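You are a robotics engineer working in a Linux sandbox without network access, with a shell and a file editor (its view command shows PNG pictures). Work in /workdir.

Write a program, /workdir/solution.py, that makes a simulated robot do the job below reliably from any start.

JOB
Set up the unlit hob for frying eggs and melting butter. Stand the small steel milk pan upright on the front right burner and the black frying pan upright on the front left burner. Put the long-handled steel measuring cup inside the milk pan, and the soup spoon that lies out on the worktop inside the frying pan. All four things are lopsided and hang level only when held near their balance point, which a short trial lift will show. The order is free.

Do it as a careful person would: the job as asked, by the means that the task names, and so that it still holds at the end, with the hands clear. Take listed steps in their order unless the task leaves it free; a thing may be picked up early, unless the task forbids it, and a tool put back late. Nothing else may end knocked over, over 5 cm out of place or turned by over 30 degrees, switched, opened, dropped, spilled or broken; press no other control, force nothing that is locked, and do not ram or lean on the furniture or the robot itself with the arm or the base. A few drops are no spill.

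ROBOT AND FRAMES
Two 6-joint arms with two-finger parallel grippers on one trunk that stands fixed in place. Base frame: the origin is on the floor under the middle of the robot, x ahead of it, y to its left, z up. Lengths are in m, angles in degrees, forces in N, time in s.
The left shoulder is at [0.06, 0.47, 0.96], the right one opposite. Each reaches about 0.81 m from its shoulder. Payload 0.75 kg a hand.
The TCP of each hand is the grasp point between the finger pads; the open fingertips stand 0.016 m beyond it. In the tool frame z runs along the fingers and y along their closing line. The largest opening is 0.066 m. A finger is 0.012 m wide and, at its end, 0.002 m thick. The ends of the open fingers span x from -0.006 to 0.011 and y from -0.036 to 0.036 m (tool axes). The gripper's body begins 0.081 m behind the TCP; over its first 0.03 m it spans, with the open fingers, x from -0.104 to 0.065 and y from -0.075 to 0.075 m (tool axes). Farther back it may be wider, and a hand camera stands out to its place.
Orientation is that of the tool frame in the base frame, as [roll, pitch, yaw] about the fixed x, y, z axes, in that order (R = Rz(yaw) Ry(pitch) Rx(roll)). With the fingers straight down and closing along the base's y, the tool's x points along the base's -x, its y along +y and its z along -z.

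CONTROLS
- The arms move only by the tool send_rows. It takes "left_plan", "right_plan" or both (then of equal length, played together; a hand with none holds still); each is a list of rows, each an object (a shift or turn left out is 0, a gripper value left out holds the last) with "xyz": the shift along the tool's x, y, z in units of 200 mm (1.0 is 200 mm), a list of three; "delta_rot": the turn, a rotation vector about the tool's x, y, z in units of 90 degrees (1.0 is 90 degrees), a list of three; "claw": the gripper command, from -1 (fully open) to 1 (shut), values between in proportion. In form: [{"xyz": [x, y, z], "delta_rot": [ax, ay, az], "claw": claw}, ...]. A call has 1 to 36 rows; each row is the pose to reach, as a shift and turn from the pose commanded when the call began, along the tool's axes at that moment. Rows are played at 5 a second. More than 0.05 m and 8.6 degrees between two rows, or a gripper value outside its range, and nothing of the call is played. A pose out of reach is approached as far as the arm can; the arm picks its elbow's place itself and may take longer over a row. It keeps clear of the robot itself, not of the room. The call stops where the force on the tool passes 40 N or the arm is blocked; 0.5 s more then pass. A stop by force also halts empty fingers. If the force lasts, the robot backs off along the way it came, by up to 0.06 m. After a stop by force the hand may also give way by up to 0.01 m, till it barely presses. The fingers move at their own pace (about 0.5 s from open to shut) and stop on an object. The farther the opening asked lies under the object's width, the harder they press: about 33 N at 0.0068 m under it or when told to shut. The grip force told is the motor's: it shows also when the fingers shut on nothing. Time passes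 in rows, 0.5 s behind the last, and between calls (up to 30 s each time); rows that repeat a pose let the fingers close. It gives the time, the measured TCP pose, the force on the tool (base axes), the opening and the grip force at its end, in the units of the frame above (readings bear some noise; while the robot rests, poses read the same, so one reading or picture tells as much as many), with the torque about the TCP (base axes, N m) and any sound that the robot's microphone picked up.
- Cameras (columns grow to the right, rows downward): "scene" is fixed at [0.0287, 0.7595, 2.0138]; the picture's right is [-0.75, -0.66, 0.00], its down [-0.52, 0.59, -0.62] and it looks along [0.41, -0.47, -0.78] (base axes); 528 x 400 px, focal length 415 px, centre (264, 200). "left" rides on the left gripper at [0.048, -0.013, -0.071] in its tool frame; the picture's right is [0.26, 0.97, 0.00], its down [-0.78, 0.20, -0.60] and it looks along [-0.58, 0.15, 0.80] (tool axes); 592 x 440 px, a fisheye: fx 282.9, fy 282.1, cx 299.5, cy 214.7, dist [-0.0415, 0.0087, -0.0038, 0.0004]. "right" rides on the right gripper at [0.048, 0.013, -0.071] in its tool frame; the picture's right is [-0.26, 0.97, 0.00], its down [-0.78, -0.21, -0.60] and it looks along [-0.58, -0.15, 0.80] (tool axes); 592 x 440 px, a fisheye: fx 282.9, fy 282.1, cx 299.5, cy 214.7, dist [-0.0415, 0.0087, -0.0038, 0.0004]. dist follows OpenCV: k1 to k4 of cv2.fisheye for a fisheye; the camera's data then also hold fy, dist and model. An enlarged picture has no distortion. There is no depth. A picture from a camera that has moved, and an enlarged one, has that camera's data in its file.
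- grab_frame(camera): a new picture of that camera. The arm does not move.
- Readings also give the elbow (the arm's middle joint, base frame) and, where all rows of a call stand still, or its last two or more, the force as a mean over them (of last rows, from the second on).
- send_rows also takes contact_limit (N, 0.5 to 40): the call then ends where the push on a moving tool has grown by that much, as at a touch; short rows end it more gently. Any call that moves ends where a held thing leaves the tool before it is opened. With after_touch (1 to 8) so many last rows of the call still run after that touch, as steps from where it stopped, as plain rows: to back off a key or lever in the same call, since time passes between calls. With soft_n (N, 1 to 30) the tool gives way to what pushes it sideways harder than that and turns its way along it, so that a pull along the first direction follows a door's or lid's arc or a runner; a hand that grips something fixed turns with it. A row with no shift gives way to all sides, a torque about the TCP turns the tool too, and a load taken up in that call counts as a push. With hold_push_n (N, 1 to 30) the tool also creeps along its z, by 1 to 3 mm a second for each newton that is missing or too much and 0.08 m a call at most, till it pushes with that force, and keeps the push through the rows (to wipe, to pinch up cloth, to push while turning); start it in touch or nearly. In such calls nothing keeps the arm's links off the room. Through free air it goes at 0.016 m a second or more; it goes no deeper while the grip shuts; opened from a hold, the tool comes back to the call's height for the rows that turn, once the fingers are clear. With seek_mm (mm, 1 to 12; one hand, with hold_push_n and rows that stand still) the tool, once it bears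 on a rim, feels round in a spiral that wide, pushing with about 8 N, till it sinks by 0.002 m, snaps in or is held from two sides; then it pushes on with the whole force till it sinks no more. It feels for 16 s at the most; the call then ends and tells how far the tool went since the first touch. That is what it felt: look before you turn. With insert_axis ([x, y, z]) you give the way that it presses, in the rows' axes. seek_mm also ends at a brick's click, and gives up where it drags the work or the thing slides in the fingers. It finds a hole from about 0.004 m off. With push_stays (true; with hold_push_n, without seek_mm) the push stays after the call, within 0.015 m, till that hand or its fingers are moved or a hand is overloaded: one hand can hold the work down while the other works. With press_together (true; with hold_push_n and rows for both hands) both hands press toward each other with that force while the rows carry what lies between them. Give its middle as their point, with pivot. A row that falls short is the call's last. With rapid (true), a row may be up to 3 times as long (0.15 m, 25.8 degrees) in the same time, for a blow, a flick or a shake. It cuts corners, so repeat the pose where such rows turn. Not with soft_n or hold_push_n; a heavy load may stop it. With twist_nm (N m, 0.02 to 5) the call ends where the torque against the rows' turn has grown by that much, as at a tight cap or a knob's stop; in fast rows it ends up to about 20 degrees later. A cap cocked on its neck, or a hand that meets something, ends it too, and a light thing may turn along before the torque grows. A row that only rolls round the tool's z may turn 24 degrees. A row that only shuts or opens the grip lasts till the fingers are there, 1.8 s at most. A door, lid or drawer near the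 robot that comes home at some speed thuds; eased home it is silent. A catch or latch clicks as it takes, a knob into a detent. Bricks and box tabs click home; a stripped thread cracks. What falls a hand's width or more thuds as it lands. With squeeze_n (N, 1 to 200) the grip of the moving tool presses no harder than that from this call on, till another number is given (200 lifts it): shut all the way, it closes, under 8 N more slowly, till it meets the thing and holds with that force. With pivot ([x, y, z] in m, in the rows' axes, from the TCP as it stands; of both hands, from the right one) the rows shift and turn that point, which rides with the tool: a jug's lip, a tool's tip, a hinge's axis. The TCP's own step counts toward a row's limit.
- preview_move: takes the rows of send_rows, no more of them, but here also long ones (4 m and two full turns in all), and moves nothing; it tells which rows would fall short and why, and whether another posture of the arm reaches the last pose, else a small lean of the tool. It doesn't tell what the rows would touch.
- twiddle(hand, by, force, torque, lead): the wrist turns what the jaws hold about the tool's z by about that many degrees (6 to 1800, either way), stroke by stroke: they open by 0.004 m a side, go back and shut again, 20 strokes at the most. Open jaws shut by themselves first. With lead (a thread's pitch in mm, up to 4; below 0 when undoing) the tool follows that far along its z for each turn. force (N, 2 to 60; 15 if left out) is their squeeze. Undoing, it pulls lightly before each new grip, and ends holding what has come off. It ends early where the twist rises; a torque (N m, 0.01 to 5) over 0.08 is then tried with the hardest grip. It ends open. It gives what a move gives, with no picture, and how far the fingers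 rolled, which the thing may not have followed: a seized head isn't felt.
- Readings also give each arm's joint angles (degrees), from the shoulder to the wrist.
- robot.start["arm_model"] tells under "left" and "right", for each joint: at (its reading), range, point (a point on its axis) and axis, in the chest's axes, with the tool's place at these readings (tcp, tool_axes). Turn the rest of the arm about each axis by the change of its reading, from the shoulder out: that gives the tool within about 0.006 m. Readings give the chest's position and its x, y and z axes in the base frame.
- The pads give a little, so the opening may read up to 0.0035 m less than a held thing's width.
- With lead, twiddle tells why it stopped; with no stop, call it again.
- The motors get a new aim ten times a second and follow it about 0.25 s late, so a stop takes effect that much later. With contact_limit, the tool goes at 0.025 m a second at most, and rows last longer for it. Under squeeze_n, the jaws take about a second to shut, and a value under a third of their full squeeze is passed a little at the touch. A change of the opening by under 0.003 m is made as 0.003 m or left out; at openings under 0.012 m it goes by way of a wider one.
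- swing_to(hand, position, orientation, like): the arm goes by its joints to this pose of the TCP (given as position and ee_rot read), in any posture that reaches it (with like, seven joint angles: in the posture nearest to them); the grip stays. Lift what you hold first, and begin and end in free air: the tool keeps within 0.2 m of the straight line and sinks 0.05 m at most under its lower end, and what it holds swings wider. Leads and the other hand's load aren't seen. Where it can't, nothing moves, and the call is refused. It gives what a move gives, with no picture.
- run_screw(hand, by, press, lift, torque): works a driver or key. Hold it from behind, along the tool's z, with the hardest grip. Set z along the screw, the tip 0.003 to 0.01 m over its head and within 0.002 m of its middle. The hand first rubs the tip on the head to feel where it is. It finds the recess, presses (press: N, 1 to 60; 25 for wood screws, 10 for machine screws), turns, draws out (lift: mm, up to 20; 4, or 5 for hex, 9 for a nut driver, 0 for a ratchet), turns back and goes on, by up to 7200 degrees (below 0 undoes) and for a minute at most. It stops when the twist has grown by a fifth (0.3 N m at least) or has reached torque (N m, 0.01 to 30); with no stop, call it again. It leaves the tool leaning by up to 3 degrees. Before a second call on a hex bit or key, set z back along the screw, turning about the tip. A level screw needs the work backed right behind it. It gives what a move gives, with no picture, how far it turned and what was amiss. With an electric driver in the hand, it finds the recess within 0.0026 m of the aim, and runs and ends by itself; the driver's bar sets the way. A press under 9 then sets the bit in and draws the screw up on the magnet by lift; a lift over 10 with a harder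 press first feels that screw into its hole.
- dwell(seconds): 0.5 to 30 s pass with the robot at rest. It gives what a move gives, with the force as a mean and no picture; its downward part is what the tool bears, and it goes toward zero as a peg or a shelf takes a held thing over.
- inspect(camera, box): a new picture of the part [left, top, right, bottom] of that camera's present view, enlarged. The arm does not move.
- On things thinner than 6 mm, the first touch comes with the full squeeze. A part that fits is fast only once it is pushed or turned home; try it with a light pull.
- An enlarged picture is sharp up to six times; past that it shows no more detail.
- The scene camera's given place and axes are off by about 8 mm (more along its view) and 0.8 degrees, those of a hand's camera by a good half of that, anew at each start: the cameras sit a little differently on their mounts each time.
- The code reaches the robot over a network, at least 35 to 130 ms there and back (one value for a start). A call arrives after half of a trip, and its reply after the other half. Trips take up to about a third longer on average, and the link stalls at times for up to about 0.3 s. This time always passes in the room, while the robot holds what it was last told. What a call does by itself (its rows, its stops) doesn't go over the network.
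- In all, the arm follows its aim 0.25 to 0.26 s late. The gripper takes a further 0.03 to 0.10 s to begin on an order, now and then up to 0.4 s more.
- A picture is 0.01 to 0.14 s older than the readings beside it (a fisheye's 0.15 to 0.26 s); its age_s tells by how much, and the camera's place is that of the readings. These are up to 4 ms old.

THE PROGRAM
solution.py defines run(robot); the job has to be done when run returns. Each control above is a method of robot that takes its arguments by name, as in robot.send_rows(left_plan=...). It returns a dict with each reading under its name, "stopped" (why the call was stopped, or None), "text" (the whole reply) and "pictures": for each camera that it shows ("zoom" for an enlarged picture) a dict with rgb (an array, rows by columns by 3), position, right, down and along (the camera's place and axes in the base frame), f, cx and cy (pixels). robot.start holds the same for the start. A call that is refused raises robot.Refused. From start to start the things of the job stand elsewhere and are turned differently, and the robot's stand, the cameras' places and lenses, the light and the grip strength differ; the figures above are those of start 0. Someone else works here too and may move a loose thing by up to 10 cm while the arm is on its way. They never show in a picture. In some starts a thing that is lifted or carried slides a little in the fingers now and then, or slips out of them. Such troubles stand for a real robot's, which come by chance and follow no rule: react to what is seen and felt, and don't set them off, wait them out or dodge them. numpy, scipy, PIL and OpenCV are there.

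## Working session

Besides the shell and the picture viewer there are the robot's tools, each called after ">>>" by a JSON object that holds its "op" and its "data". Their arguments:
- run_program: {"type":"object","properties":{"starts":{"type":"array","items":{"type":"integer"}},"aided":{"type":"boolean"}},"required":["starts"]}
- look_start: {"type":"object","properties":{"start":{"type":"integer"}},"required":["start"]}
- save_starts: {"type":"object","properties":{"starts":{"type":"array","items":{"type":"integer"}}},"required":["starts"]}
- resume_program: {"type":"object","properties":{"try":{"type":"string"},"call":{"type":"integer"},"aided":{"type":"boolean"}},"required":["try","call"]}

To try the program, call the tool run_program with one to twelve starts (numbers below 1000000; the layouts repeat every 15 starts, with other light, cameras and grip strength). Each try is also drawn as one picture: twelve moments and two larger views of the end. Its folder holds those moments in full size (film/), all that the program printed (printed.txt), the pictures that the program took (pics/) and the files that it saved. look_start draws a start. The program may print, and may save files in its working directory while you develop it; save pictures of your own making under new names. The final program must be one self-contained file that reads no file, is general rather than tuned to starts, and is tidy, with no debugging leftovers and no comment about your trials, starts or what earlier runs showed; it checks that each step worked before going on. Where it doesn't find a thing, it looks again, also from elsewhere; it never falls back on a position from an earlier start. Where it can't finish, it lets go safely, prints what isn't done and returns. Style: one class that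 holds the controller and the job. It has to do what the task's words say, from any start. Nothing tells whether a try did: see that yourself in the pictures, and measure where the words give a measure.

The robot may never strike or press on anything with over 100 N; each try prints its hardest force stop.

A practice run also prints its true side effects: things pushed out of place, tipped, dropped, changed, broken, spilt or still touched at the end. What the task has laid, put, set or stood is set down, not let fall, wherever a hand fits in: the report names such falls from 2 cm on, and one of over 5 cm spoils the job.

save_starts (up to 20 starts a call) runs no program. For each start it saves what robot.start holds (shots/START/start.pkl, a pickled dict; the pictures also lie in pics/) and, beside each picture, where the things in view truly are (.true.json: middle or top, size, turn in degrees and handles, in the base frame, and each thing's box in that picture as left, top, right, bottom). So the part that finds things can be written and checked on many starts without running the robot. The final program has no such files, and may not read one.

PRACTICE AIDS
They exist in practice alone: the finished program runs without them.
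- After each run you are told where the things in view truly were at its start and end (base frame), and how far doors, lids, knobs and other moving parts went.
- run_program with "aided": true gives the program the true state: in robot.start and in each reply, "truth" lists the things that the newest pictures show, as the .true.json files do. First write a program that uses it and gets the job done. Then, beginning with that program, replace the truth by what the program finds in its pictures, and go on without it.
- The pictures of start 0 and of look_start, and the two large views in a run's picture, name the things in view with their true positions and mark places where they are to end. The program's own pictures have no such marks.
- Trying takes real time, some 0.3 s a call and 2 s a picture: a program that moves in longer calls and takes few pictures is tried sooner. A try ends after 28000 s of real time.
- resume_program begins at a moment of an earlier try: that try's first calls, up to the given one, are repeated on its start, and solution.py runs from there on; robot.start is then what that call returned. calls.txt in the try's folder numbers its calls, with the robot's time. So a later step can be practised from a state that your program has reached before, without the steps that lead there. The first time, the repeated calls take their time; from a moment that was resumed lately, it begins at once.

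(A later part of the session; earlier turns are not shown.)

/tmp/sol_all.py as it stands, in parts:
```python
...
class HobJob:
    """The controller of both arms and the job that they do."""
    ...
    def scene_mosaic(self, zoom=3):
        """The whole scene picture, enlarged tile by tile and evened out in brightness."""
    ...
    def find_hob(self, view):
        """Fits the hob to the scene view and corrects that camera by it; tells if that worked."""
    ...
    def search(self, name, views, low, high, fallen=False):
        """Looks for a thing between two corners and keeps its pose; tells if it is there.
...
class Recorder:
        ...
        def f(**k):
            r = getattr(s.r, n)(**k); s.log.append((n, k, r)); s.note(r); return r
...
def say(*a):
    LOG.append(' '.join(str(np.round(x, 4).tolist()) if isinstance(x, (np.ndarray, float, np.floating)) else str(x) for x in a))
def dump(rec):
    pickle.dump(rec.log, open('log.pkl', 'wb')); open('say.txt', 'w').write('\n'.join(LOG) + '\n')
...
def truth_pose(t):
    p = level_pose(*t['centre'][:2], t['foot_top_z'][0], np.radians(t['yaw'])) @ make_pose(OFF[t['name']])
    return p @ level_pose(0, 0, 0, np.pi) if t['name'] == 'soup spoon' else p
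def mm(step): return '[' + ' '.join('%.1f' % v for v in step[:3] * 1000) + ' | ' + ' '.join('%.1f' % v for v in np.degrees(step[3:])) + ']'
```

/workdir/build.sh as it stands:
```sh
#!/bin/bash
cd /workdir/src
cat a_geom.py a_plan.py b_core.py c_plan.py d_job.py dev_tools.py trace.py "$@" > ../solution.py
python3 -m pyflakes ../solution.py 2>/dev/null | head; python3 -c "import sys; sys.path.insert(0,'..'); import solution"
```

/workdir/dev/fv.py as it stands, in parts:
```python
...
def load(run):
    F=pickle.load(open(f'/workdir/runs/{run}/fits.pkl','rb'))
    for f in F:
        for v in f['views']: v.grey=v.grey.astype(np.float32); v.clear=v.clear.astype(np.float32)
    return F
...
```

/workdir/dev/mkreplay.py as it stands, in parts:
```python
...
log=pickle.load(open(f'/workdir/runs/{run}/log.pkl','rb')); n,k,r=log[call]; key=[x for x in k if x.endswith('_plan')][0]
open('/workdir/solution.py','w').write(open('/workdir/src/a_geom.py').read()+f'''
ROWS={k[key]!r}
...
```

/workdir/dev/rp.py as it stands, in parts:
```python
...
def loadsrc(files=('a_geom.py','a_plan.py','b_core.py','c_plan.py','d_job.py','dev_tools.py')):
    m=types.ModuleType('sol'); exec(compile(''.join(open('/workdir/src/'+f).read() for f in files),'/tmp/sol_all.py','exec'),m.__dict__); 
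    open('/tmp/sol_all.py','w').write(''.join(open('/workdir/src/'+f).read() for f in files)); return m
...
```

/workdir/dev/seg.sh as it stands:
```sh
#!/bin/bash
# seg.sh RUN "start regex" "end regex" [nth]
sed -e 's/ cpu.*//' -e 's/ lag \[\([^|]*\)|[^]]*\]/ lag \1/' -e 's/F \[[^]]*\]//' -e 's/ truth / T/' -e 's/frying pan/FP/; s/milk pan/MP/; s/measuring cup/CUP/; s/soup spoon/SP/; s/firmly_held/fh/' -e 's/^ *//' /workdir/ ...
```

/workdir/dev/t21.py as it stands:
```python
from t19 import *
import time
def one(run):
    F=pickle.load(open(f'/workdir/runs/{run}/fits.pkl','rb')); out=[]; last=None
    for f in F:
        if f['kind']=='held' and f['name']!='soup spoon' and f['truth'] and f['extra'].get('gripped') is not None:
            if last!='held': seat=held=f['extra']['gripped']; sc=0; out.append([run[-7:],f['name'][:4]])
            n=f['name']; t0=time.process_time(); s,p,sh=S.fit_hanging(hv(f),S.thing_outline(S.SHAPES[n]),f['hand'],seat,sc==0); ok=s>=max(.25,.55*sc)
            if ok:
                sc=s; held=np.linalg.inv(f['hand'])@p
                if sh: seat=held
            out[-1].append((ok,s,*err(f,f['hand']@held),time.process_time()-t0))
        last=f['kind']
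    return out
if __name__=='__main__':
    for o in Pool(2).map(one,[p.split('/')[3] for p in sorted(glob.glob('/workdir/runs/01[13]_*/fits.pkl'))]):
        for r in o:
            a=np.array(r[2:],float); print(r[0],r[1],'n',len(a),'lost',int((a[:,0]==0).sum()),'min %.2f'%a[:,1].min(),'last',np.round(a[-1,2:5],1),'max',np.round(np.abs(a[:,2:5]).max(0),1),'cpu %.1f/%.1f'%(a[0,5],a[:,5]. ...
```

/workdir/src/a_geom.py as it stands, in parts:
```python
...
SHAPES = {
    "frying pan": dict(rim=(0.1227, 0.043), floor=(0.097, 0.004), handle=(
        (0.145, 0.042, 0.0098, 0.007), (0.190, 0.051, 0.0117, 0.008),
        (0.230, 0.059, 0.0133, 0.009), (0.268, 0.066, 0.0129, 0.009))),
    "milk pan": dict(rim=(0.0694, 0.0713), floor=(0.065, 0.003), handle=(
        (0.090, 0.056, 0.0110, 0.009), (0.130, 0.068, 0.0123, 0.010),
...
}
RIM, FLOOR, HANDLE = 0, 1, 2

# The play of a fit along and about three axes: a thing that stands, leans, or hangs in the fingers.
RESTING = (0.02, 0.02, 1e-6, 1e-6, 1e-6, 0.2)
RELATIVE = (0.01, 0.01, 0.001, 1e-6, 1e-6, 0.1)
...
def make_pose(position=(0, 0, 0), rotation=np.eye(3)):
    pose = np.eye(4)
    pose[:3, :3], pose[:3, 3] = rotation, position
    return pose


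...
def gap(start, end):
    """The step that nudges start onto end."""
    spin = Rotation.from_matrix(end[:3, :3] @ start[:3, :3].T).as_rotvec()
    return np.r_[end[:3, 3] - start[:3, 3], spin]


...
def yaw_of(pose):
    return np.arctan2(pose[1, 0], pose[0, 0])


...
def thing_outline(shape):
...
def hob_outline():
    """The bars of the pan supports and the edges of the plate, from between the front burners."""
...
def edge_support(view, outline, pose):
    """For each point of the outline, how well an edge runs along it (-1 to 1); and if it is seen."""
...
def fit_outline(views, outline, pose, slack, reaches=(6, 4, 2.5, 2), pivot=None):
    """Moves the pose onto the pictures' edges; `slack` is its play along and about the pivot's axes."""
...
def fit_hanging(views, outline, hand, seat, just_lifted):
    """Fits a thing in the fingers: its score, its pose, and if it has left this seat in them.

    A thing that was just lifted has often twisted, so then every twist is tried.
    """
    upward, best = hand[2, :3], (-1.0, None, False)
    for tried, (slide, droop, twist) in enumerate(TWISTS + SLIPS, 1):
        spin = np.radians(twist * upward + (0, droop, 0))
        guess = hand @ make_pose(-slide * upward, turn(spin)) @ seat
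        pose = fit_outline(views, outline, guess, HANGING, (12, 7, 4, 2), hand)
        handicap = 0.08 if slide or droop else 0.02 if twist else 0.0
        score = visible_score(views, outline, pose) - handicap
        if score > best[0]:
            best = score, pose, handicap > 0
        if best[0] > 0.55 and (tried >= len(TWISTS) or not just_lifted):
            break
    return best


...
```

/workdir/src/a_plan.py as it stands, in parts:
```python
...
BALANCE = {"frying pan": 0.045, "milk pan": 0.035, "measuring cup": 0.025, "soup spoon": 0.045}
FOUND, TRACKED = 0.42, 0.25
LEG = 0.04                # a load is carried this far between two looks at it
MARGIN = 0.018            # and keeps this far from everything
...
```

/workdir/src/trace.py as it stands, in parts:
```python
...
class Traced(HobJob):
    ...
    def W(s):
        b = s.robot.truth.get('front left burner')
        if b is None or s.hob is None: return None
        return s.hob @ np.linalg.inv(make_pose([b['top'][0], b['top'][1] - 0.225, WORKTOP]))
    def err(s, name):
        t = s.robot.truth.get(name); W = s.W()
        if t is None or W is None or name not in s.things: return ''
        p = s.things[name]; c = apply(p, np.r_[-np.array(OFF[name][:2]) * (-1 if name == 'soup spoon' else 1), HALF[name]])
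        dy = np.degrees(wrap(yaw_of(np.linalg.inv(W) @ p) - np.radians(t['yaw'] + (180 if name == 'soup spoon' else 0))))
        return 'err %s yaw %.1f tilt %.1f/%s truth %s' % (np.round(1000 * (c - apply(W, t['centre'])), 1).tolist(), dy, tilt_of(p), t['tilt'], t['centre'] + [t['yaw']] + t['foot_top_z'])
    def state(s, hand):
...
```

```bash
cd /workdir/dev; cat > t22.py <<'E'
from t21 import *
import sys
for run,nm in (('013_start38','meas'),('013_start41','fryi'),('011_start31','meas'),('011_start31','fryi'),('011_start32','fryi'),('011_start33','milk'),('013_start41','meas')):
    for r in one(run):
        if r[1]==nm and len(r)>3: print(run,nm,' '.join('%s%.2f(%.0f,%.0f,%.0f)'%('' if a[0] else '!',*a[1:5]) for a in r[2:]))
E
python3 t22.py; cd ..; dev/seg.sh 013_start38 "PLAN CUP" "before opening CUP" 1 | grep -v "^play" | cut -c1-220
```

```text
013_start38 meas 0.43(3,-1,1) 0.39(3,-0,1) 0.44(3,-1,-0) 0.34(3,-0,-0) 0.36(2,-0,-1) 0.30(2,-0,-1) 0.38(3,0,0) 0.38(3,0,-1) 0.39(3,1,0) 0.30(7,1,6) 0.31(6,-0,2) 0.30(15,-10,10) 0.33(50,-15,51)
013_start41 fryi 0.63(2,0,0) 0.63(2,-0,-1) 0.62(1,-0,-0) 0.61(1,-0,-1) !0.26(29,6,-14) !0.23(29,7,-15) !0.27(28,8,-13) 0.55(4,0,-0) 0.67(3,0,1)
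011_start31 meas !0.08(5,1,-2) !0.11(5,1,-3) 0.27(10,11,-3) 0.33(12,13,-3) 0.25(6,6,-3) !0.20(6,7,-3) 0.42(3,1,-2) 0.53(3,0,-1) 0.65(3,0,-1) 0.63(2,-0,-1) 0.65(3,-1,-0) 0.70(2,0,-0) 0.63(2,-0,-0) 0.56(1,0,-0) 0.57(6,4,-3) 0.59(4,2,-2)
011_start31 fryi 0.61(6,5,-0) 0.59(4,3,-1) 0.64(5,5,-1) 0.62(6,4,-1) 0.56(2,2,-1) 0.56(3,3,0) 0.61(7,6,1) 0.60(7,6,-1) 0.63(7,6,0)
011_start32 fryi 0.62(14,-1,-1) 0.60(15,-1,-1) 0.59(16,-1,-0) 0.60(15,-1,-1) 0.60(13,-2,-1) 0.64(14,-1,-1) 0.62(13,-1,-1) 0.62(14,-0,1) 0.63(14,0,0)
011_start33 milk 0.68(3,-0,1) 0.66(3,0,0) 0.64(2,0,-1) 0.56(3,1,0) 0.33(3,6,2) 0.39(5,1,-1) 0.39(4,1,-1) 0.32(4,1,-1) 0.32(5,2,-0)
013_start41 meas 0.73(3,-1,1) 0.70(3,-0,-1) 0.70(2,-0,-1) 0.65(3,-1,-1) 0.66(3,-1,-1) 0.61(3,-0,-1) 0.62(3,0,-0) 0.63(4,1,0) 0.50(4,1,0) 0.49(4,0,0) 0.42(4,2,2) 0.49(3,0,-1) 0.42(3,2,1) 0.29(3,1,0) 0.27(3,-0,1)
PLAN CUP r 0.100 az    0 tilt 15 yaw -166>-136 cost 1.04
grip 0.038 #189 t 186 at [0.3999, -0.4063, 1.1125] lag -3.1 -0.2 9.4   open 0.0378
< track CUP ok [0.59] #193 err [0.2, 1.2, -2.4] yaw -0.2 tilt 0.0/0 T[0.367, -0.718, 0.936, -166.0, 0.91, 0.962] 
< track CUP ok [0.58] #197 err [0.1, 2.0, -1.8] yaw -1.0 tilt 0.0/0 T[0.367, -0.718, 0.936, -166.0, 0.91, 0.962] 
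grip 0 #199 t 196 at [0.3193, -0.7354, 0.9532] lag 1.3 0.8 0.0   open 0.0147
< fh CUP ok [0.43, 0.43, 0.44, 0.33, 0.43, 0.42, 0.41, 0.19, 0.43, 0.23, 0.33] #203 err [0.6, 1.0, -3.1] yaw -1.0 tilt 1.8/1 T[0.365, -0.715, 0.961, -167.0, 0.934, 0.988] slide 0 d
< fh CUP ok [0.39, 0.38, 0.4, 0.28, 0.3, 0.39, 0.4, 0.22, 0.32, 0.03, 0.32] #206 err [0.8, 1.1, -2.5] yaw -0.1 tilt 1.7/1 T[0.371, -0.7, 0.983, -166.0, 0.956, 1.011] slide 0 droop 
< fh CUP ok [0.44, 0.44, 0.45, 0.42, 0.31, 0.42, 0.41, 0.28, 0.35, 0.01, 0.3] #209 err [0.8, 0.8, -2.7] yaw -0.5 tilt 1.7/2 T[0.382, -0.665, 0.989, -163.0, 0.961, 1.017] slide 0 dr
< fh CUP ok [0.34, 0.34, 0.33, 0.19, 0.21, 0.33, 0.32, 0.29, 0.25, 0.06, 0.26] #212 err [0.9, 1.5, -2.2] yaw -0.2 tilt 3.0/3 T[0.4, -0.614, 1.005, -159.0, 0.975, 1.035] slide -0 dr
< fh CUP ok [0.36, 0.36, 0.35, 0.26, 0.18, 0.37, 0.37, 0.19, 0.22, -0.07, 0.22] #215 err [0.1, 1.5, -1.8] yaw -0.4 tilt 2.7/4 T[0.414, -0.58, 1.019, -156.0, 0.987, 1.051] slide -0 
< fh CUP ok [0.3, 0.32, 0.29, 0.37, 0.12, 0.32, 0.28, 0.21, 0.11, 0.05, 0.12] #218 err [0.0, 0.8, -1.7] yaw -0.1 tilt 3.8/5 T[0.427, -0.545, 1.036, -153.0, 1.003, 1.07] slide -0 dr
< fh CUP ok [0.38, 0.38, 0.38, 0.4, 0.23, 0.39, 0.36, 0.21, -0.02, 0.09, -0.0] #221 err [0.6, 1.6, -2.3] yaw 0.2 tilt 5.3/5 T[0.438, -0.513, 1.049, -151.0, 1.015, 1.083] slide 0 dr
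< fh CUP ok [0.38, 0.38, 0.38, 0.41, 0.23, 0.38, 0.35, 0.22, -0.11, 0.07, 0.12] #224 err [0.9, 1.6, -2.1] yaw 0.1 tilt 5.4/6 T[0.444, -0.495, 1.055, -149.0, 1.021, 1.089] slide 0 d
< fh CUP ok [0.39, 0.39, 0.4, 0.37, 0.33, 0.4, 0.37, 0.2, -0.03, 0.19, 0.03] #227 err [0.4, 1.5, -2.1] yaw 1.0 tilt 6.4/6 T[0.458, -0.46, 1.097, -147.0, 1.062, 1.132] slide 0 droop
< fh CUP ok [0.3, 0.29, 0.32, 0.38, 0.32, 0.34, 0.31, -0.01, 0.1, -0.0, 0.07] #230 err [0.4, 1.6, -6.4] yaw 1.2 tilt 12.5/7 T[0.472, -0.426, 1.098, -144.0, 1.062, 1.133] slide -0 d
< fh CUP ok [0.31, 0.0, 0.3, 0.27, 0.32, 0.27, 0.2, -0.02, 0.07, 0.0, 0.09] #233 err [4.4, 2.9, -2.0] yaw -0.1 tilt 4.9/3 T[0.483, -0.393, 1.101, -142.0, 1.07, 1.131] slide -1 droo
< fh CUP ok [0.0, 0.0, 0.09, 0.0, 0.0, 0.0, 0.0, 0.0, 0.05, 0.0, 0.06] #236 err [4.5, 3.2, -1.7] yaw -0.5 tilt 8.0/6 T[0.494, -0.358, 1.097, -137.0, 1.062, 1.132] slide -1 droop [1
< fh CUP ok [0.0, 0.0, -0.07, 0.0, 0.0, 0.0, 0.0, 0.0, 0.0, 0.0, 0.06] #239 err [5.0, 3.8, -1.6] yaw -0.2 tilt 9.0/7 T[0.501, -0.342, 1.097, -136.0, 1.061, 1.133] slide -1 droop [1
< stands_still MP ok [0.49] #241 err [-0.1, 1.4, 0.0] yaw -0.0 tilt 0.0/0 T[0.459, -0.307, 1.006, 179.0, 0.957, 1.055] slide -1 droop [1.0, 2.0, 0.0]
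before opening MP [0.459, -0.307, 1.006] 179.0 tilt 0 #252 t 234 at [0.472, -0.384, 1.023] lag 1.1 0.5 -5.0   open 0.0147
before opening CUP [0.504, -0.338, 1.005] -136.0 tilt 1 #252 t 234 at [0.472, -0.384, 1.023] lag 1.1 0.5 -5.0   open 0.0147
```

```bash
cd /workdir; python3 - <<'E'
def sub(path, old, new):
    s=open(path).read(); assert s.count(old)==1,(path,old,s.count(old)); open(path,'w').write(s.replace(old,new))
g='src/a_geom.py'
sub(g,'''        if score > best[0]:
            best = score, pose, handicap > 0
''','''        if score > best[0] and (score >= FOUND or not handicap):
            best = score, pose, handicap > 0
''')
sub(g,'''RIM, FLOOR, HANDLE = 0, 1, 2
''','''RIM, FLOOR, HANDLE = 0, 1, 2
FOUND = 0.42              # the least score of a thing that may be anywhere
TRACKED = 0.25            # and of one that is expected right there
''')
sub('src/a_plan.py','FOUND, TRACKED = 0.42, 0.25\n','')
E
./build.sh; cd dev; python3 t22.py; cd ..;  dev/seg.sh 011_start32 "PLAN FP" "PLAN SP" 1 | grep -v "^play" | cut -c1-220
```

```text
013_start38 meas 0.43(3,-1,1) 0.39(3,-0,1) 0.44(3,-1,-0) 0.34(3,-0,-0) 0.36(2,-0,-1) 0.30(2,-0,-1) 0.38(3,0,0) 0.38(3,0,-1) 0.39(3,1,0) 0.30(3,1,-0) 0.30(4,-0,-2) !0.04(4,-0,-2) !0.00(5,-0,-2)
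013_start41 fryi 0.63(2,0,0) 0.63(2,-0,-1) 0.62(1,-0,-0) 0.61(1,-0,-1) !0.18(29,6,-14) !0.13(29,7,-15) !0.14(28,8,-13) 0.55(4,0,-0) 0.67(3,0,1)
011_start31 meas !0.00(5,1,-2) !0.00(5,1,-3) !0.07(4,1,-3) !0.12(4,1,-2) 0.26(6,5,-4) 0.27(3,1,-3) 0.44(3,0,-2) 0.53(3,0,-1) 0.65(3,0,-1) 0.63(2,-0,-1) 0.65(3,-2,-0) 0.67(1,1,-1) 0.64(2,-0,-0) 0.56(4,-2,2) 0.56(5,3,-2) 0.59(4,2,-2)
011_start31 fryi 0.61(6,5,-0) 0.59(4,3,-1) 0.64(5,5,-1) 0.62(6,4,-1) 0.56(2,2,-1) 0.56(3,3,0) 0.61(7,6,1) 0.60(7,6,-1) 0.63(7,6,0)
011_start32 fryi 0.62(14,-1,-1) 0.60(15,-1,-1) 0.59(16,-1,-0) 0.60(15,-1,-1) 0.60(13,-2,-1) 0.64(14,-1,-1) 0.62(13,-1,-1) 0.62(14,-0,1) 0.63(14,0,0)
011_start33 milk 0.68(3,-0,1) 0.66(3,0,0) 0.64(2,0,-1) 0.56(3,1,0) !0.30(3,1,0) 0.38(3,0,-1) 0.39(2,1,-0) 0.30(2,0,-0) 0.37(2,1,-0)
013_start41 meas 0.73(3,-1,1) 0.70(3,-0,-1) 0.70(2,-0,-1) 0.65(3,-1,-1) 0.66(3,-1,-1) 0.61(3,-0,-1) 0.62(3,0,-0) 0.63(4,1,0) 0.50(4,1,0) 0.49(4,0,0) 0.42(4,2,2) 0.49(3,0,-1) 0.42(3,2,1) 0.29(3,1,0) 0.27(3,-0,1)
PLAN FP r 0.110 az   35 tilt 33 yaw   90>  90 cost 0.79 strain 0.00 room 0.039 0.020 h 0.03
grip 0.028 #23 t 32 at [0.455, 0.4619, 1.1116] lag -0.2 -0.1 4.0   open 0.0279
< track FP ok [0.61] #31 err [1.0, -14.6, -0.6] yaw 0.4 tilt 0.0/0 T[0.55, 0.547, 0.948, 90.0, 0.91, 0.986] 
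< track FP ok [0.57] #37 err [0.3, -12.3, -0.3] yaw -0.1 tilt 0.0/0 T[0.55, 0.547, 0.948, 90.0, 0.91, 0.986] 
grip 0 #39 t 48 at [0.4895, 0.572, 0.9349] lag 0.8 -0.6 2.1   open 0.0031
< fh FP ok [0.62] #43 err [0.7, -13.4, -2.2] yaw -1.1 tilt 1.7/3 T[0.549, 0.547, 0.968, 89.0, 0.92, 1.015] slide 2 droop [-0.0, -0.0, 2.0]
< fh FP ok [0.6] #46 err [1.2, -14.6, -0.8] yaw -1.4 tilt 1.1/2 T[0.548, 0.534, 1.017, 90.0, 0.972, 1.063] slide 2 droop [-1.0, 0.0, 1.0]
< fh FP ok [0.59] #49 err [0.9, -15.4, -1.4] yaw -1.1 tilt 1.0/1 T[0.552, 0.519, 1.026, 89.0, 0.984, 1.068] slide 2 droop [-1.0, -0.0, 1.0]
< fh FP ok [0.6] #52 err [1.3, -15.1, -1.4] yaw -1.3 tilt 0.1/1 T[0.558, 0.464, 1.024, 90.0, 0.983, 1.064] slide 2 droop [-1.0, -0.0, 1.0]
< fh FP ok [0.6] #55 err [1.1, -12.8, -2.0] yaw -1.6 tilt 0.2/1 T[0.566, 0.427, 1.022, 90.0, 0.98, 1.063] slide 2 droop [-1.0, 0.0, 1.0]
< fh FP ok [0.64] #58 err [1.4, -14.0, -1.7] yaw -1.4 tilt 0.3/1 T[0.57, 0.391, 1.022, 91.0, 0.98, 1.064] slide 2 droop [-1.0, -0.0, 1.0]
< fh FP ok [0.62] #61 err [1.0, -13.2, -2.4] yaw -0.9 tilt 0.6/2 T[0.571, 0.355, 1.025, 90.0, 0.981, 1.068] slide 1 droop [-1.0, 0.0, 1.0]
< fh FP ok [0.62] #64 err [-0.1, -14.2, -1.4] yaw -0.1 tilt 1.6/1 T[0.575, 0.302, 1.036, 91.0, 0.995, 1.077] slide 1 droop [-1.0, -0.0, 1.0]
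< fh FP ok [0.63] #67 err [0.8, -13.6, 0.2] yaw 0.2 tilt 1.0/1 T[0.579, 0.285, 1.02, 90.0, 0.979, 1.062] slide -0 droop [-2.0, -1.0, 0.0]
before opening FP [0.584, 0.281, 0.995] 90.0 tilt 1 #73 t 68 at [0.5273, 0.3094, 0.9805] lag 0.8 -2.0 6.0   open 0.0034
before opening SP [0.351, 0.702, 0.919] -72.0 tilt 0 #73 t 68 at [0.5273, 0.3094, 0.9805] lag 0.8 -2.0 6.0   open 0.0034
grip 0.028 #74 t 71 at [0.527, 0.3099, 0.98] lag 1.0 -2.5 6.5   open 0.0282
< search FP ok [[0.26, 0.24, 0.23], [0.62, 0.33, 0.38]] #77 err [-0.3, -11.9, 0.0] yaw -0.2 tilt 0.0/0 T[0.585, 0.28, 0.995, 89.0, 0.957, 1.033] 
PLAN SP r 0.050 az    0 tilt 35 yaw  108> 149 cost 0.60 strain 0.25 room 0.243 0.014 h 0.06
```

```bash
cd /workdir; grep -E "< search" runs/011_start32/say.txt | sed -e 's/\[\[.*\]\]//' -e 's/ cpu.*//' | cut -c1-170; ls runs/011_start32; python3 - <<'E'
import pickle,glob,numpy as np,re,sys
sys.path.insert(0,'/workdir')
for f in sorted(glob.glob('/workdir/runs/01[013]_*/say.txt')):
    e=[l for l in open(f) if l.startswith('  < search')][-2:]
    print(f.split('/')[3],[re.search(r'err (\[.*?\])',l).group(1) for l in e if 'err' in l])
E
```

```text
  < search frying pan ok  #22 err [0.1, -13.2, -0.0] yaw 0.2 tilt 0.0/0 truth [0.55, 0.547, 0.948, 90.0, 0.91, 0.986] 
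  < search soup spoon ok  #22 err [-0.7, -14.8, -0.0] yaw 0.4 tilt 0.0/0 truth [0.351, 0.702, 0.919, -72.0, 0.91, 0.928] 
  < search frying pan ok  #77 err [-0.3, -11.9, 0.0] yaw -0.2 tilt 0.0/0 truth [0.585, 0.28, 0.995, 89.0, 0.957, 1.033] 
  < search milk pan ok  #133 err [-0.9, 4.2, -0.0] yaw 0.8 tilt 0.0/0 truth [0.506, -0.51, 0.959, -5.0, 0.91, 1.008] 
  < search measuring cup ok  #133 err [0.1, 11.5, -0.0] yaw -1.2 tilt 0.0/0 truth [0.468, -0.691, 0.936, -145.0, 0.91, 0.962] 
  < search milk pan ok  #189 err [-0.7, -1.5, -0.0] yaw 0.1 tilt 0.0/0 truth [0.584, -0.338, 1.006, -90.0, 0.957, 1.055] 
  < search milk pan FAIL  #247 err [-0.7, -1.5, -0.0] yaw 0.1 tilt 0.0/0 truth [0.584, -0.338, 1.006, -90.0, 0.957, 1.055] slide -5 droop [0.0, 6.0, -1.0]
  < search frying pan ok  #267 err [0.3, -11.7, -0.0] yaw 0.0 tilt 0.0/0 truth [0.585, 0.28, 0.995, 89.0, 0.957, 1.033] 
  < search milk pan ok  #269 err [-1.5, -1.7, -0.0] yaw -0.2 tilt 0.0/0 truth [0.585, -0.338, 1.006, -90.0, 0.957, 1.055] 
calls.txt
film
film.png
fits.pkl
log.pkl
pics
printed.txt
say.txt
solution.py
010_start16 ['[0.6, 1.8, -0.0]', '[-1.9, -0.1, -0.0]']
010_start17 ['[0.6, -1.8, -0.0]', '[-0.4, 0.4, 0.0]']
010_start18 ['[-0.3, 1.3, 0.0]', '[-0.5, 0.8, -0.0]']
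010_start20 ['[-0.4, -0.6, -0.0]', '[-0.3, 0.3, 0.0]']
010_start26 ['[0.7, 2.5, -0.0]', '[1.0, 0.6, -0.0]']
010_start27 ['[-0.3, 1.7, -0.0]', '[0.5, 0.9, -0.0]']
010_start28 ['[0.6, -0.4, -0.0]', '[-0.3, 0.3, -0.0]']
010_start29 ['[0.4, -1.5, -0.0]', '[-0.1, -0.5, -0.0]']
011_start30 ['[0.4, 0.3, 0.0]', '[0.2, 0.3, -0.0]']
011_start31 ['[0.6, -0.6, -0.0]', '[-1.3, -0.2, -0.0]']
011_start32 ['[0.3, -11.7, -0.0]', '[-1.5, -1.7, -0.0]']
011_start33 ['[-6.7, -1.1, 71.1]', '[-6.7, -1.1, 71.1]']
011_start34 ['[1.6, -0.6, -0.0]', '[-0.0, 0.3, 0.0]']
011_start35 ['[0.7, -0.0, 0.0]', '[-0.4, -0.3, -0.0]']
013_start36 ['[-0.2, -1.2, -0.0]', '[-0.1, 0.3, -0.0]']
013_start37 ['[0.4, -2.2, -0.0]', '[-0.3, -0.0, -0.0]']
013_start38 ['[0.5, -0.1, -0.0]', '[0.6, 1.0, -0.0]']
013_start39 ['[0.8, 0.9, -0.0]', '[0.1, 1.0, -0.0]']
013_start40 ['[-0.2, -0.3, -0.0]', '[-0.2, -0.4, -0.0]']
013_start41 ['[1.2, 2.4, -0.0]', '[-0.1, 0.5, -0.0]']
013_start42 ['[0.4, 2.5, -0.0]', '[0.4, 0.5, -0.0]']
013_start43 ['[0.1, 1.6, -0.0]', '[0.1, -0.5, -0.0]']
013_start44 ['[1.2, 2.9, -0.0]', '[-0.1, 0.2, -0.0]']
```

```bash
cd /workdir; grep -E "< search" runs/011_start33/say.txt | sed -e 's/ cpu.*//' | cut -c1-200 | tail -6; cat dev/mkreplay.py | head -40; sed -n 1,30p dev/t4.py; ls shots | wc -l; ls runs | wc -l; ls runs/*/log.pkl | wc -l
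```

```text
  < search measuring cup FAIL [[0.37, 0.32, 0.31], [0.32, 0.32, 0.28]] #827 err [-6.7, -1.1, 71.1] yaw -0.5 tilt 8.8/9 truth [0.61, -0.3, 1.0, 14.0, 0.961, 1.038] 
  < search measuring cup FAIL [[0.46, 0.46, 0.37], [0.36, 0.32, 0.32]] #849 err [-6.7, -1.1, 71.1] yaw -0.5 tilt 8.8/9 truth [0.61, -0.3, 1.0, 14.0, 0.961, 1.038] 
  < search measuring cup FAIL [[0.4, 0.33, 0.31], [0.31, 0.3, 0.3]] #856 err [-6.7, -1.1, 71.1] yaw -0.5 tilt 8.8/9 truth [0.61, -0.3, 1.0, 14.0, 0.961, 1.038] 
  < search measuring cup FAIL [[0.45, 0.38, 0.39], [0.49, 0.33, 0.37]] #878 err [-6.7, -1.1, 71.1] yaw -0.5 tilt 8.8/9 truth [0.61, -0.3, 1.0, 14.0, 0.961, 1.038] 
  < search measuring cup FAIL [[0.41, 0.33, 0.29], [0.33, 0.31, 0.29]] #885 err [-6.7, -1.1, 71.1] yaw -0.5 tilt 8.8/9 truth [0.61, -0.3, 1.0, 14.0, 0.961, 1.038] 
  < search measuring cup FAIL [[0.45, 0.42, 0.37], [0.48, 0.38, 0.37]] #907 err [-6.7, -1.1, 71.1] yaw -0.5 tilt 8.8/9 truth [0.61, -0.3, 1.0, 14.0, 0.961, 1.038] 
# mkreplay.py RUN CALL STEP names : solution.py that replays one call in pieces, printing the truth
import sys,pickle
run,call,step,names=sys.argv[1],int(sys.argv[2]),int(sys.argv[3]),sys.argv[4].split(',')
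log=pickle.load(open(f'/workdir/runs/{run}/log.pkl','rb')); n,k,r=log[call]; key=[x for x in k if x.endswith('_plan')][0]
open('/workdir/solution.py','w').write(open('/workdir/src/a_geom.py').read()+f'''
ROWS={k[key]!r}
def run(robot):
    P=[nudge(np.eye(4),np.r_[np.array(r['xyz'])*.2,np.array(r['delta_rot'])*np.pi/2]) for r in ROWS]; cur=np.eye(4); h={key[:-5]!r}
    for i in range(0,len(P),{step}):
        b=P[i:i+{step}]; rows=[dict(xyz=(s[:3]/.2).tolist(),delta_rot=(s[3:]/(np.pi/2)).tolist()) for s in (gap(np.eye(4),np.linalg.inv(cur)@p) for p in b)]; cur=b[-1]
        r=robot.send_rows(**{{h+'_plan':rows}})
        print(i+len(b),np.round(r[h+'_position'],3).tolist(),r[h+'_grip_width'],r[h+'_contact_force'],[(t['centre'],t['yaw'],t['tilt'],t['foot_top_z'][0]) for t in r['truth'] if any(w in t['name'] for w in {names!r})],r['stopped'] or '')
        if r['stopped']: break
''')
from rp import *
import json,glob
S=loadsrc()
def truth(s):
    T={}
    for f in glob.glob(f'/workdir/shots/{s}/**/*.true.json',recursive=True):
        j=json.load(open(f)); j=j if isinstance(j,list) else j.get('things',j)
        for t in j: T[t['name']]=t
    return T
def mkjob(s):
    st=pickle.load(open(f'/workdir/shots/{s}/start.pkl','rb'))
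    class R: start=st
    job=S.HobJob(R); T=truth(s); b=T['front left burner']['top']
    job.hob=S.make_pose((b[0],b[1]-.225,.91))
    for n in S.SHAPES:
        if n in T: job.things[n]=S.truth_pose(T[n])
    return job
if __name__=='__main__':
  for s in range(15):
    job=mkjob(s)
    for n in ('frying pan','soup spoon','milk pan','measuring cup'):
        if n not in job.things: print(s,n,'hidden'); continue
        t0=time.time(); p=job.plan(n)
        if p is None: print(s,n,'NO PLAN'); continue
        g=p.grasp; c=g.contact
        print(s,n[:6],'r %.3f az %4.0f tilt %2.0f'%(np.hypot(*c[:2]),np.degrees(np.arctan2(c[1],c[0])),180-S.tilt_of(g.pose)),'yaw %4.0f>%4.0f spin %4.0f'%(np.degrees(S.yaw_of(job.things[n])),np.degrees(S.yaw_of(p.goal)),np.degrees(p.spin)),'cost %.2f'%p.cost,'%.1fs'%(time.time()-t0))
        job.things[n]=p.goal
15
48
47
```

```bash
cd /workdir/dev; cat rp.py; cat > t23.py <<'E'
from rp import *
import glob,sys
from multiprocessing import Pool
S=loadsrc()
def mosaic(run):
    log=pickle.load(open(f'/workdir/runs/{run}/log.pkl','rb'))
    i=[k for k,(n,a,r) in enumerate(log) if n=='grab_frame' and a['camera']=='scene']
    if not i: return None
    i=i[0]
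    if len(log)<i+10 or any(l[0]!='inspect' for l in log[i+1:i+10]): return None
    class R:
        start=log[0][2]; k=i
        def grab_frame(s,**a): return log[i][2]
        def inspect(s,**a): s.k+=1; return log[s.k][2]
    job=S.HobJob(R()); job.reading=log[i][2]
    T={}
    for l in log[:i+1]:
        for t in l[2].get('truth') or []: T[t['name']]=t
    return job.scene_mosaic(),T
if __name__=='__main__':
    D={}
    for p in sorted(glob.glob('/workdir/runs/*/log.pkl')):
        run=p.split('/')[3]
        try: m=mosaic(run)
        except Exception as e: print(run,e); continue
        if m: m[0].grey=m[0].grey.astype(np.float16); m[0].clear=m[0].clear>0.5; D[run]=m
    pickle.dump(D,open('/workdir/dev/mosaics.pkl','wb')); print(len(D),list(D))
E
python3 t23.py
```

```text
import sys,time,pickle,types
import numpy as np
def loadsrc(files=('a_geom.py','a_plan.py','b_core.py','c_plan.py','d_job.py','dev_tools.py')):
    m=types.ModuleType('sol'); exec(compile(''.join(open('/workdir/src/'+f).read() for f in files),'/tmp/sol_all.py','exec'),m.__dict__); 
    open('/tmp/sol_all.py','w').write(''.join(open('/workdir/src/'+f).read() for f in files)); return m
class Replay:
    class Refused(Exception): pass
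    def __init__(s,run):
        s.log=pickle.load(open(f'/workdir/runs/{run}/log.pkl','rb')); s.start=s.log[0][2]; s.i=1; s.truth={t['name']:t for t in s.start.get('truth',[])}
    def __getattr__(s,n):
        def f(**k):
            while s.log[s.i][0]!=n: s.i+=1
            r=s.log[s.i][2]; s.i+=1
            for t in r.get('truth',[]) or []: s.truth[t['name']]=t
            return r
        return f
def show(S,view,items,box=None,scale=1.0):
    import cv2
    g=np.exp(view.grey)-12; im=np.clip(255*(np.clip(g,0,None)/255)**0.6,0,255).astype(np.uint8); im=cv2.cvtColor(im,cv2.COLOR_GRAY2BGR)
    im=cv2.resize(im,None,fx=scale,fy=scale,interpolation=cv2.INTER_CUBIC)
    for o,p,col in items:
        if p is None: continue
        px,n,seen=S.silhouette(view,o,p)
        for u,s in zip(px,seen):
            if np.abs(u).max()<5000: cv2.circle(im,tuple(np.round((u+.5)*scale-.5).astype(int)),1,col if s else (255,0,0),-1)
    return im
002_start12 not enough values to unpack (expected 3, got 2)
003_start0 not enough values to unpack (expected 3, got 2)
003_start12 not enough values to unpack (expected 3, got 2)
003_start4 not enough values to unpack (expected 3, got 2)
004_start1 'left_ee_rot'
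004_start10 'left_ee_rot'
005_start10 'left_ee_rot'
006_start2 'left_ee_rot'
007_start2 'left_ee_rot'
007_start3 'left_ee_rot'
007_start7 'left_ee_rot'
008_start15 'left_ee_rot'
008_start16 'left_ee_rot'
008_start19 'left_ee_rot'
008_start20 'left_ee_rot'
008_start21 'left_ee_rot'
008_start23 'left_ee_rot'
008_start24 'left_ee_rot'
008_start25 'left_ee_rot'
010_start16 'left_ee_rot'
010_start17 'left_ee_rot'
010_start18 'left_ee_rot'
010_start20 'left_ee_rot'
010_start26 'left_ee_rot'
010_start27 'left_ee_rot'
010_start28 'left_ee_rot'
010_start29 'left_ee_rot'
011_start30 'left_ee_rot'
011_start31 'left_ee_rot'
011_start32 'left_ee_rot'
011_start33 'left_ee_rot'
011_start34 'left_ee_rot'
011_start35 'left_ee_rot'
012_start1 'left_ee_rot'
012_start10 'left_ee_rot'
012_start4 'left_ee_rot'
012_start7 'left_ee_rot'
012_start8 'left_ee_rot'
013_start36 'left_ee_rot'
013_start37 'left_ee_rot'
013_start38 'left_ee_rot'
013_start39 'left_ee_rot'
013_start40 'left_ee_rot'
013_start41 'left_ee_rot'
013_start42 'left_ee_rot'
013_start43 'left_ee_rot'
013_start44 'left_ee_rot'
0 []
```

```bash
cd /workdir/dev; sed -i 's/job.reading=log\[i\]\[2\]/job.reading=log[i-1][2]/' t23.py; python3 t23.py | tail -1 | cut -c1-100
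cat > t24.py <<'E'
from rp import *
import glob,sys
from multiprocessing import Pool
S=loadsrc()
D=pickle.load(open('mosaics.pkl','rb'))
def view(run):
    v=D[run][0]; return S.SimpleNamespace(**{**vars(v),'grey':v.grey.astype(np.float32),'clear':v.clear.astype(np.float32),'edges':None})
def one(run):
    v=view(run); T=D[run][1]; job=S.HobJob.__new__(S.HobJob); t0=time.process_time(); ok=job.find_hob(v); dt=time.process_time()-t0
    if not ok: return run,'FAIL'
    sup=S.edge_support(v,S.hob_outline(),job.hob)[0].mean(); out=''
    if 'front left burner' in T:
        b=T['front left burner']['top']; W=job.hob@np.linalg.inv(S.make_pose([b[0],b[1]-.225,.91]))
        for n in ('frying pan','milk pan'):
            if n in T:
                g=W@S.truth_pose(T[n]); p=S.fit_outline([v],S.thing_outline(S.SHAPES[n]),g,S.RESTING,(16,10,6,3,2)); out+=' %s'%np.round(1000*S.gap(g,p)[:2],1)
    return run,'%.2f'%sup,S.mm(job.scene_error),'yaw %.1f'%np.degrees(S.yaw_of(job.hob)),out,'%.1fs'%dt
if __name__=='__main__':
    for r in Pool(2).map(one,list(D)): print(*r)
E
python3 t24.py
```

```text
43 ['004_start1', '004_start10', '005_start10', '006_start2', '007_start2', '007_start3', '007_start
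004_start1 0.61 [0.0 0.0 7.9 | 0.2 0.1 -0.0] yaw 0.3  [1.4 0.4] [-0.4  2. ] 0.5s
004_start10 0.83 [-0.0 0.0 -4.8 | 0.0 -0.2 0.0] yaw -0.0  [0.4 2.5] [ 0.7 -0.2] 0.4s
005_start10 0.83 [-0.0 0.0 -4.8 | 0.0 -0.2 0.0] yaw -0.0  [0.4 2.5] [ 0.7 -0.2] 0.4s
006_start2 0.87 [0.0 0.0 4.3 | -0.2 0.3 0.0] yaw -0.2  [-0.1  0.3] [ 0.2 -0.6] 0.4s
007_start2 0.87 [0.0 0.0 4.3 | -0.2 0.3 0.0] yaw -0.2  [-0.1  0.3] [ 0.2 -0.6] 0.4s
007_start3 0.68 [-0.0 0.0 1.1 | -0.0 -0.1 0.1] yaw -0.4  [ 0.2 -0.4] [ 0.2 -0.1] 0.4s
007_start7 0.86 [-0.1 0.0 6.6 | -0.0 -0.5 -0.0] yaw 0.2  [ 0.4 -0.5] [0.2 0.6] 0.4s
008_start15 0.81 [-0.0 -0.1 -4.5 | 0.5 -0.4 -0.1] yaw 0.6  [-0.9 -0.1] [ 0.2 -0.1] 0.4s
008_start16 0.78 [0.1 0.0 -16.3 | 0.4 0.5 0.0] yaw -0.2  [1.5 0.6] [-2.9  0.3] 0.4s
008_start19 0.84 [-0.1 0.1 5.8 | 0.2 -0.8 -0.1] yaw 0.6  [ 0.6 -0. ] [-0.4  0.8] 0.4s
008_start20 0.69 [-0.0 0.0 -12.4 | -0.3 -0.4 -0.1] yaw 0.3  [ 0.1 -0.5] [ 0.4 -0.2] 0.4s
008_start21 0.69 [0.0 0.1 5.7 | -0.2 0.1 0.0] yaw 0.0  [ 0.4 -0.2] [-0.5  0.5] 0.4s
008_start23 0.73 [-0.0 0.1 0.1 | -0.4 -0.3 0.1] yaw -0.3  [-0.1  0.2] [0.  0.7] 0.4s
008_start24 0.64 [0.0 -0.2 2.3 | 1.0 0.1 0.0] yaw -0.2  [0.8 0.3] [1.6 1.5] 0.4s
008_start25 0.68 [0.0 0.0 4.1 | -0.2 0.1 -0.0] yaw 0.1  [0.4 0.6] [ 0.7 -0.5] 0.4s
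010_start16 0.78 [0.1 0.0 -16.3 | 0.4 0.5 0.0] yaw -0.2  [1.5 0.6] [-2.9  0.3] 0.5s
010_start17 0.67 [-0.0 0.1 1.9 | -0.2 -0.1 -0.0] yaw 0.1  [ 0.5 -0.3] [ 1.2 -0.7] 0.4s
010_start18 0.85 [-0.1 -0.0 1.3 | 0.2 -0.5 -0.0] yaw 0.3  [0.2 0.5] [-0.4  0.6] 0.4s
010_start20 0.69 [-0.0 0.0 -12.4 | -0.3 -0.4 -0.1] yaw 0.3  [ 0.2 -0.4] [ 0.4 -0.3] 0.4s
010_start26 0.73 [0.1 -0.0 -8.8 | 0.4 0.4 -0.1] yaw 0.5  [0.5 2.7] [-0.3  0.4] 0.4s
010_start27 0.70 [-0.0 -0.1 9.2 | 0.4 -0.1 0.1] yaw -0.4  [0.2 1.4] [-0.3  0.4] 0.4s
010_start28 0.55 [0.0 -0.0 14.4 | 0.6 -0.0 -0.0] yaw 0.3  [ 0.7 -0.2] [-0.3 -0.3] 0.4s
010_start29 0.61 [-0.0 0.3 6.2 | -0.9 -0.2 -0.1] yaw 0.5  [0.6 0.2] [-0.4 -1.8] 0.4s
011_start30 0.75 [-0.0 0.2 -6.1 | -0.7 -0.2 -0.2] yaw 1.1  [-0.9 -0.4] [0.3 0. ] 0.4s
011_start31 0.82 [0.0 0.1 5.8 | -0.5 0.4 -0.0] yaw 0.2  [0.6 0.3] [-2.2  0.9] 0.4s
011_start32 0.58 [-0.1 -0.3 17.1 | 1.3 -0.8 0.0] yaw -0.2  [  1.1 -14.1] [0.9 3.8] 0.4s
011_start33 0.68 [0.1 0.1 1.0 | -0.0 0.8 -0.0] yaw 0.1  [-0.   0.9] [-1.6  1. ] 0.4s
011_start34 0.82 [0.0 0.2 -3.3 | -0.8 0.1 0.0] yaw -0.1  [ 0.4 -0.1] [ 0.3 -0.7] 0.4s
011_start35 0.88 [-0.1 0.0 0.5 | 0.2 -0.5 0.0] yaw -0.1  [0.  0.3] [-0.4  0.3] 0.4s
012_start1 0.61 [0.0 0.0 7.8 | 0.2 0.1 -0.0] yaw 0.3  [1.4 0.4] [-0.4  2. ] 0.5s
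012_start10 0.83 [-0.0 0.0 -4.8 | 0.0 -0.2 0.0] yaw -0.0  [0.4 2.5] [ 0.7 -0.2] 0.4s
012_start4 0.73 [0.1 -0.0 -5.4 | -0.1 0.5 -0.0] yaw 0.3  [ 0.5 -0.3] [-0.  -0.2] 0.4s
012_start7 0.86 [-0.1 0.1 6.6 | -0.0 -0.5 -0.0] yaw 0.2  [ 0.4 -0.5] [0.2 0.6] 0.4s
012_start8 0.75 [0.0 -0.0 17.2 | 0.6 0.2 0.1] yaw -0.4  [-0.1 -0. ] [-0.3  1.4] 0.4s
013_start36 0.64 [0.0 0.1 9.0 | 0.0 0.1 0.0] yaw 0.0  [ 0.2 -0.3] [-0.3 -0.3] 0.4s
013_start37 0.75 [-0.1 0.1 13.9 | 0.3 -0.9 -0.1] yaw 0.3  [ 0.5 -0.4] [-0.1  0.3] 0.4s
013_start38 0.81 [-0.1 0.0 6.3 | -0.3 -1.1 0.0] yaw -0.1  [-0.1  0.5] [-0.3  0.9] 0.4s
013_start39 0.79 [-0.1 0.0 -14.1 | -0.1 -1.3 0.1] yaw -0.4  [0.5 0.3] [0.9 0.3] 0.4s
013_start40 0.76 [0.0 0.1 -3.9 | -0.3 0.2 0.1] yaw -0.7  [ 0.1 -0.2] [ 1.6 -0.6] 0.4s
013_start41 0.83 [0.1 0.1 0.1 | -0.4 0.5 0.0] yaw -0.3  [0.1 2.1] [-0.6  0.2] 0.4s
013_start42 0.80 [-0.1 -0.0 -1.0 | 0.1 -0.7 -0.0] yaw 0.3  [0.6 2. ] [-0.4  0.3] 0.4s
013_start43 0.76 [-0.0 0.0 6.1 | -0.2 -0.1 0.1] yaw -0.5  [0.1 0.4] [ 0.6 -0.5] 0.5s
013_start44 0.77 [-0.0 0.1 8.5 | -0.6 -0.2 0.1] yaw -0.3  [0.6 2.4] [ 0.8 -0.5] 0.4s
```

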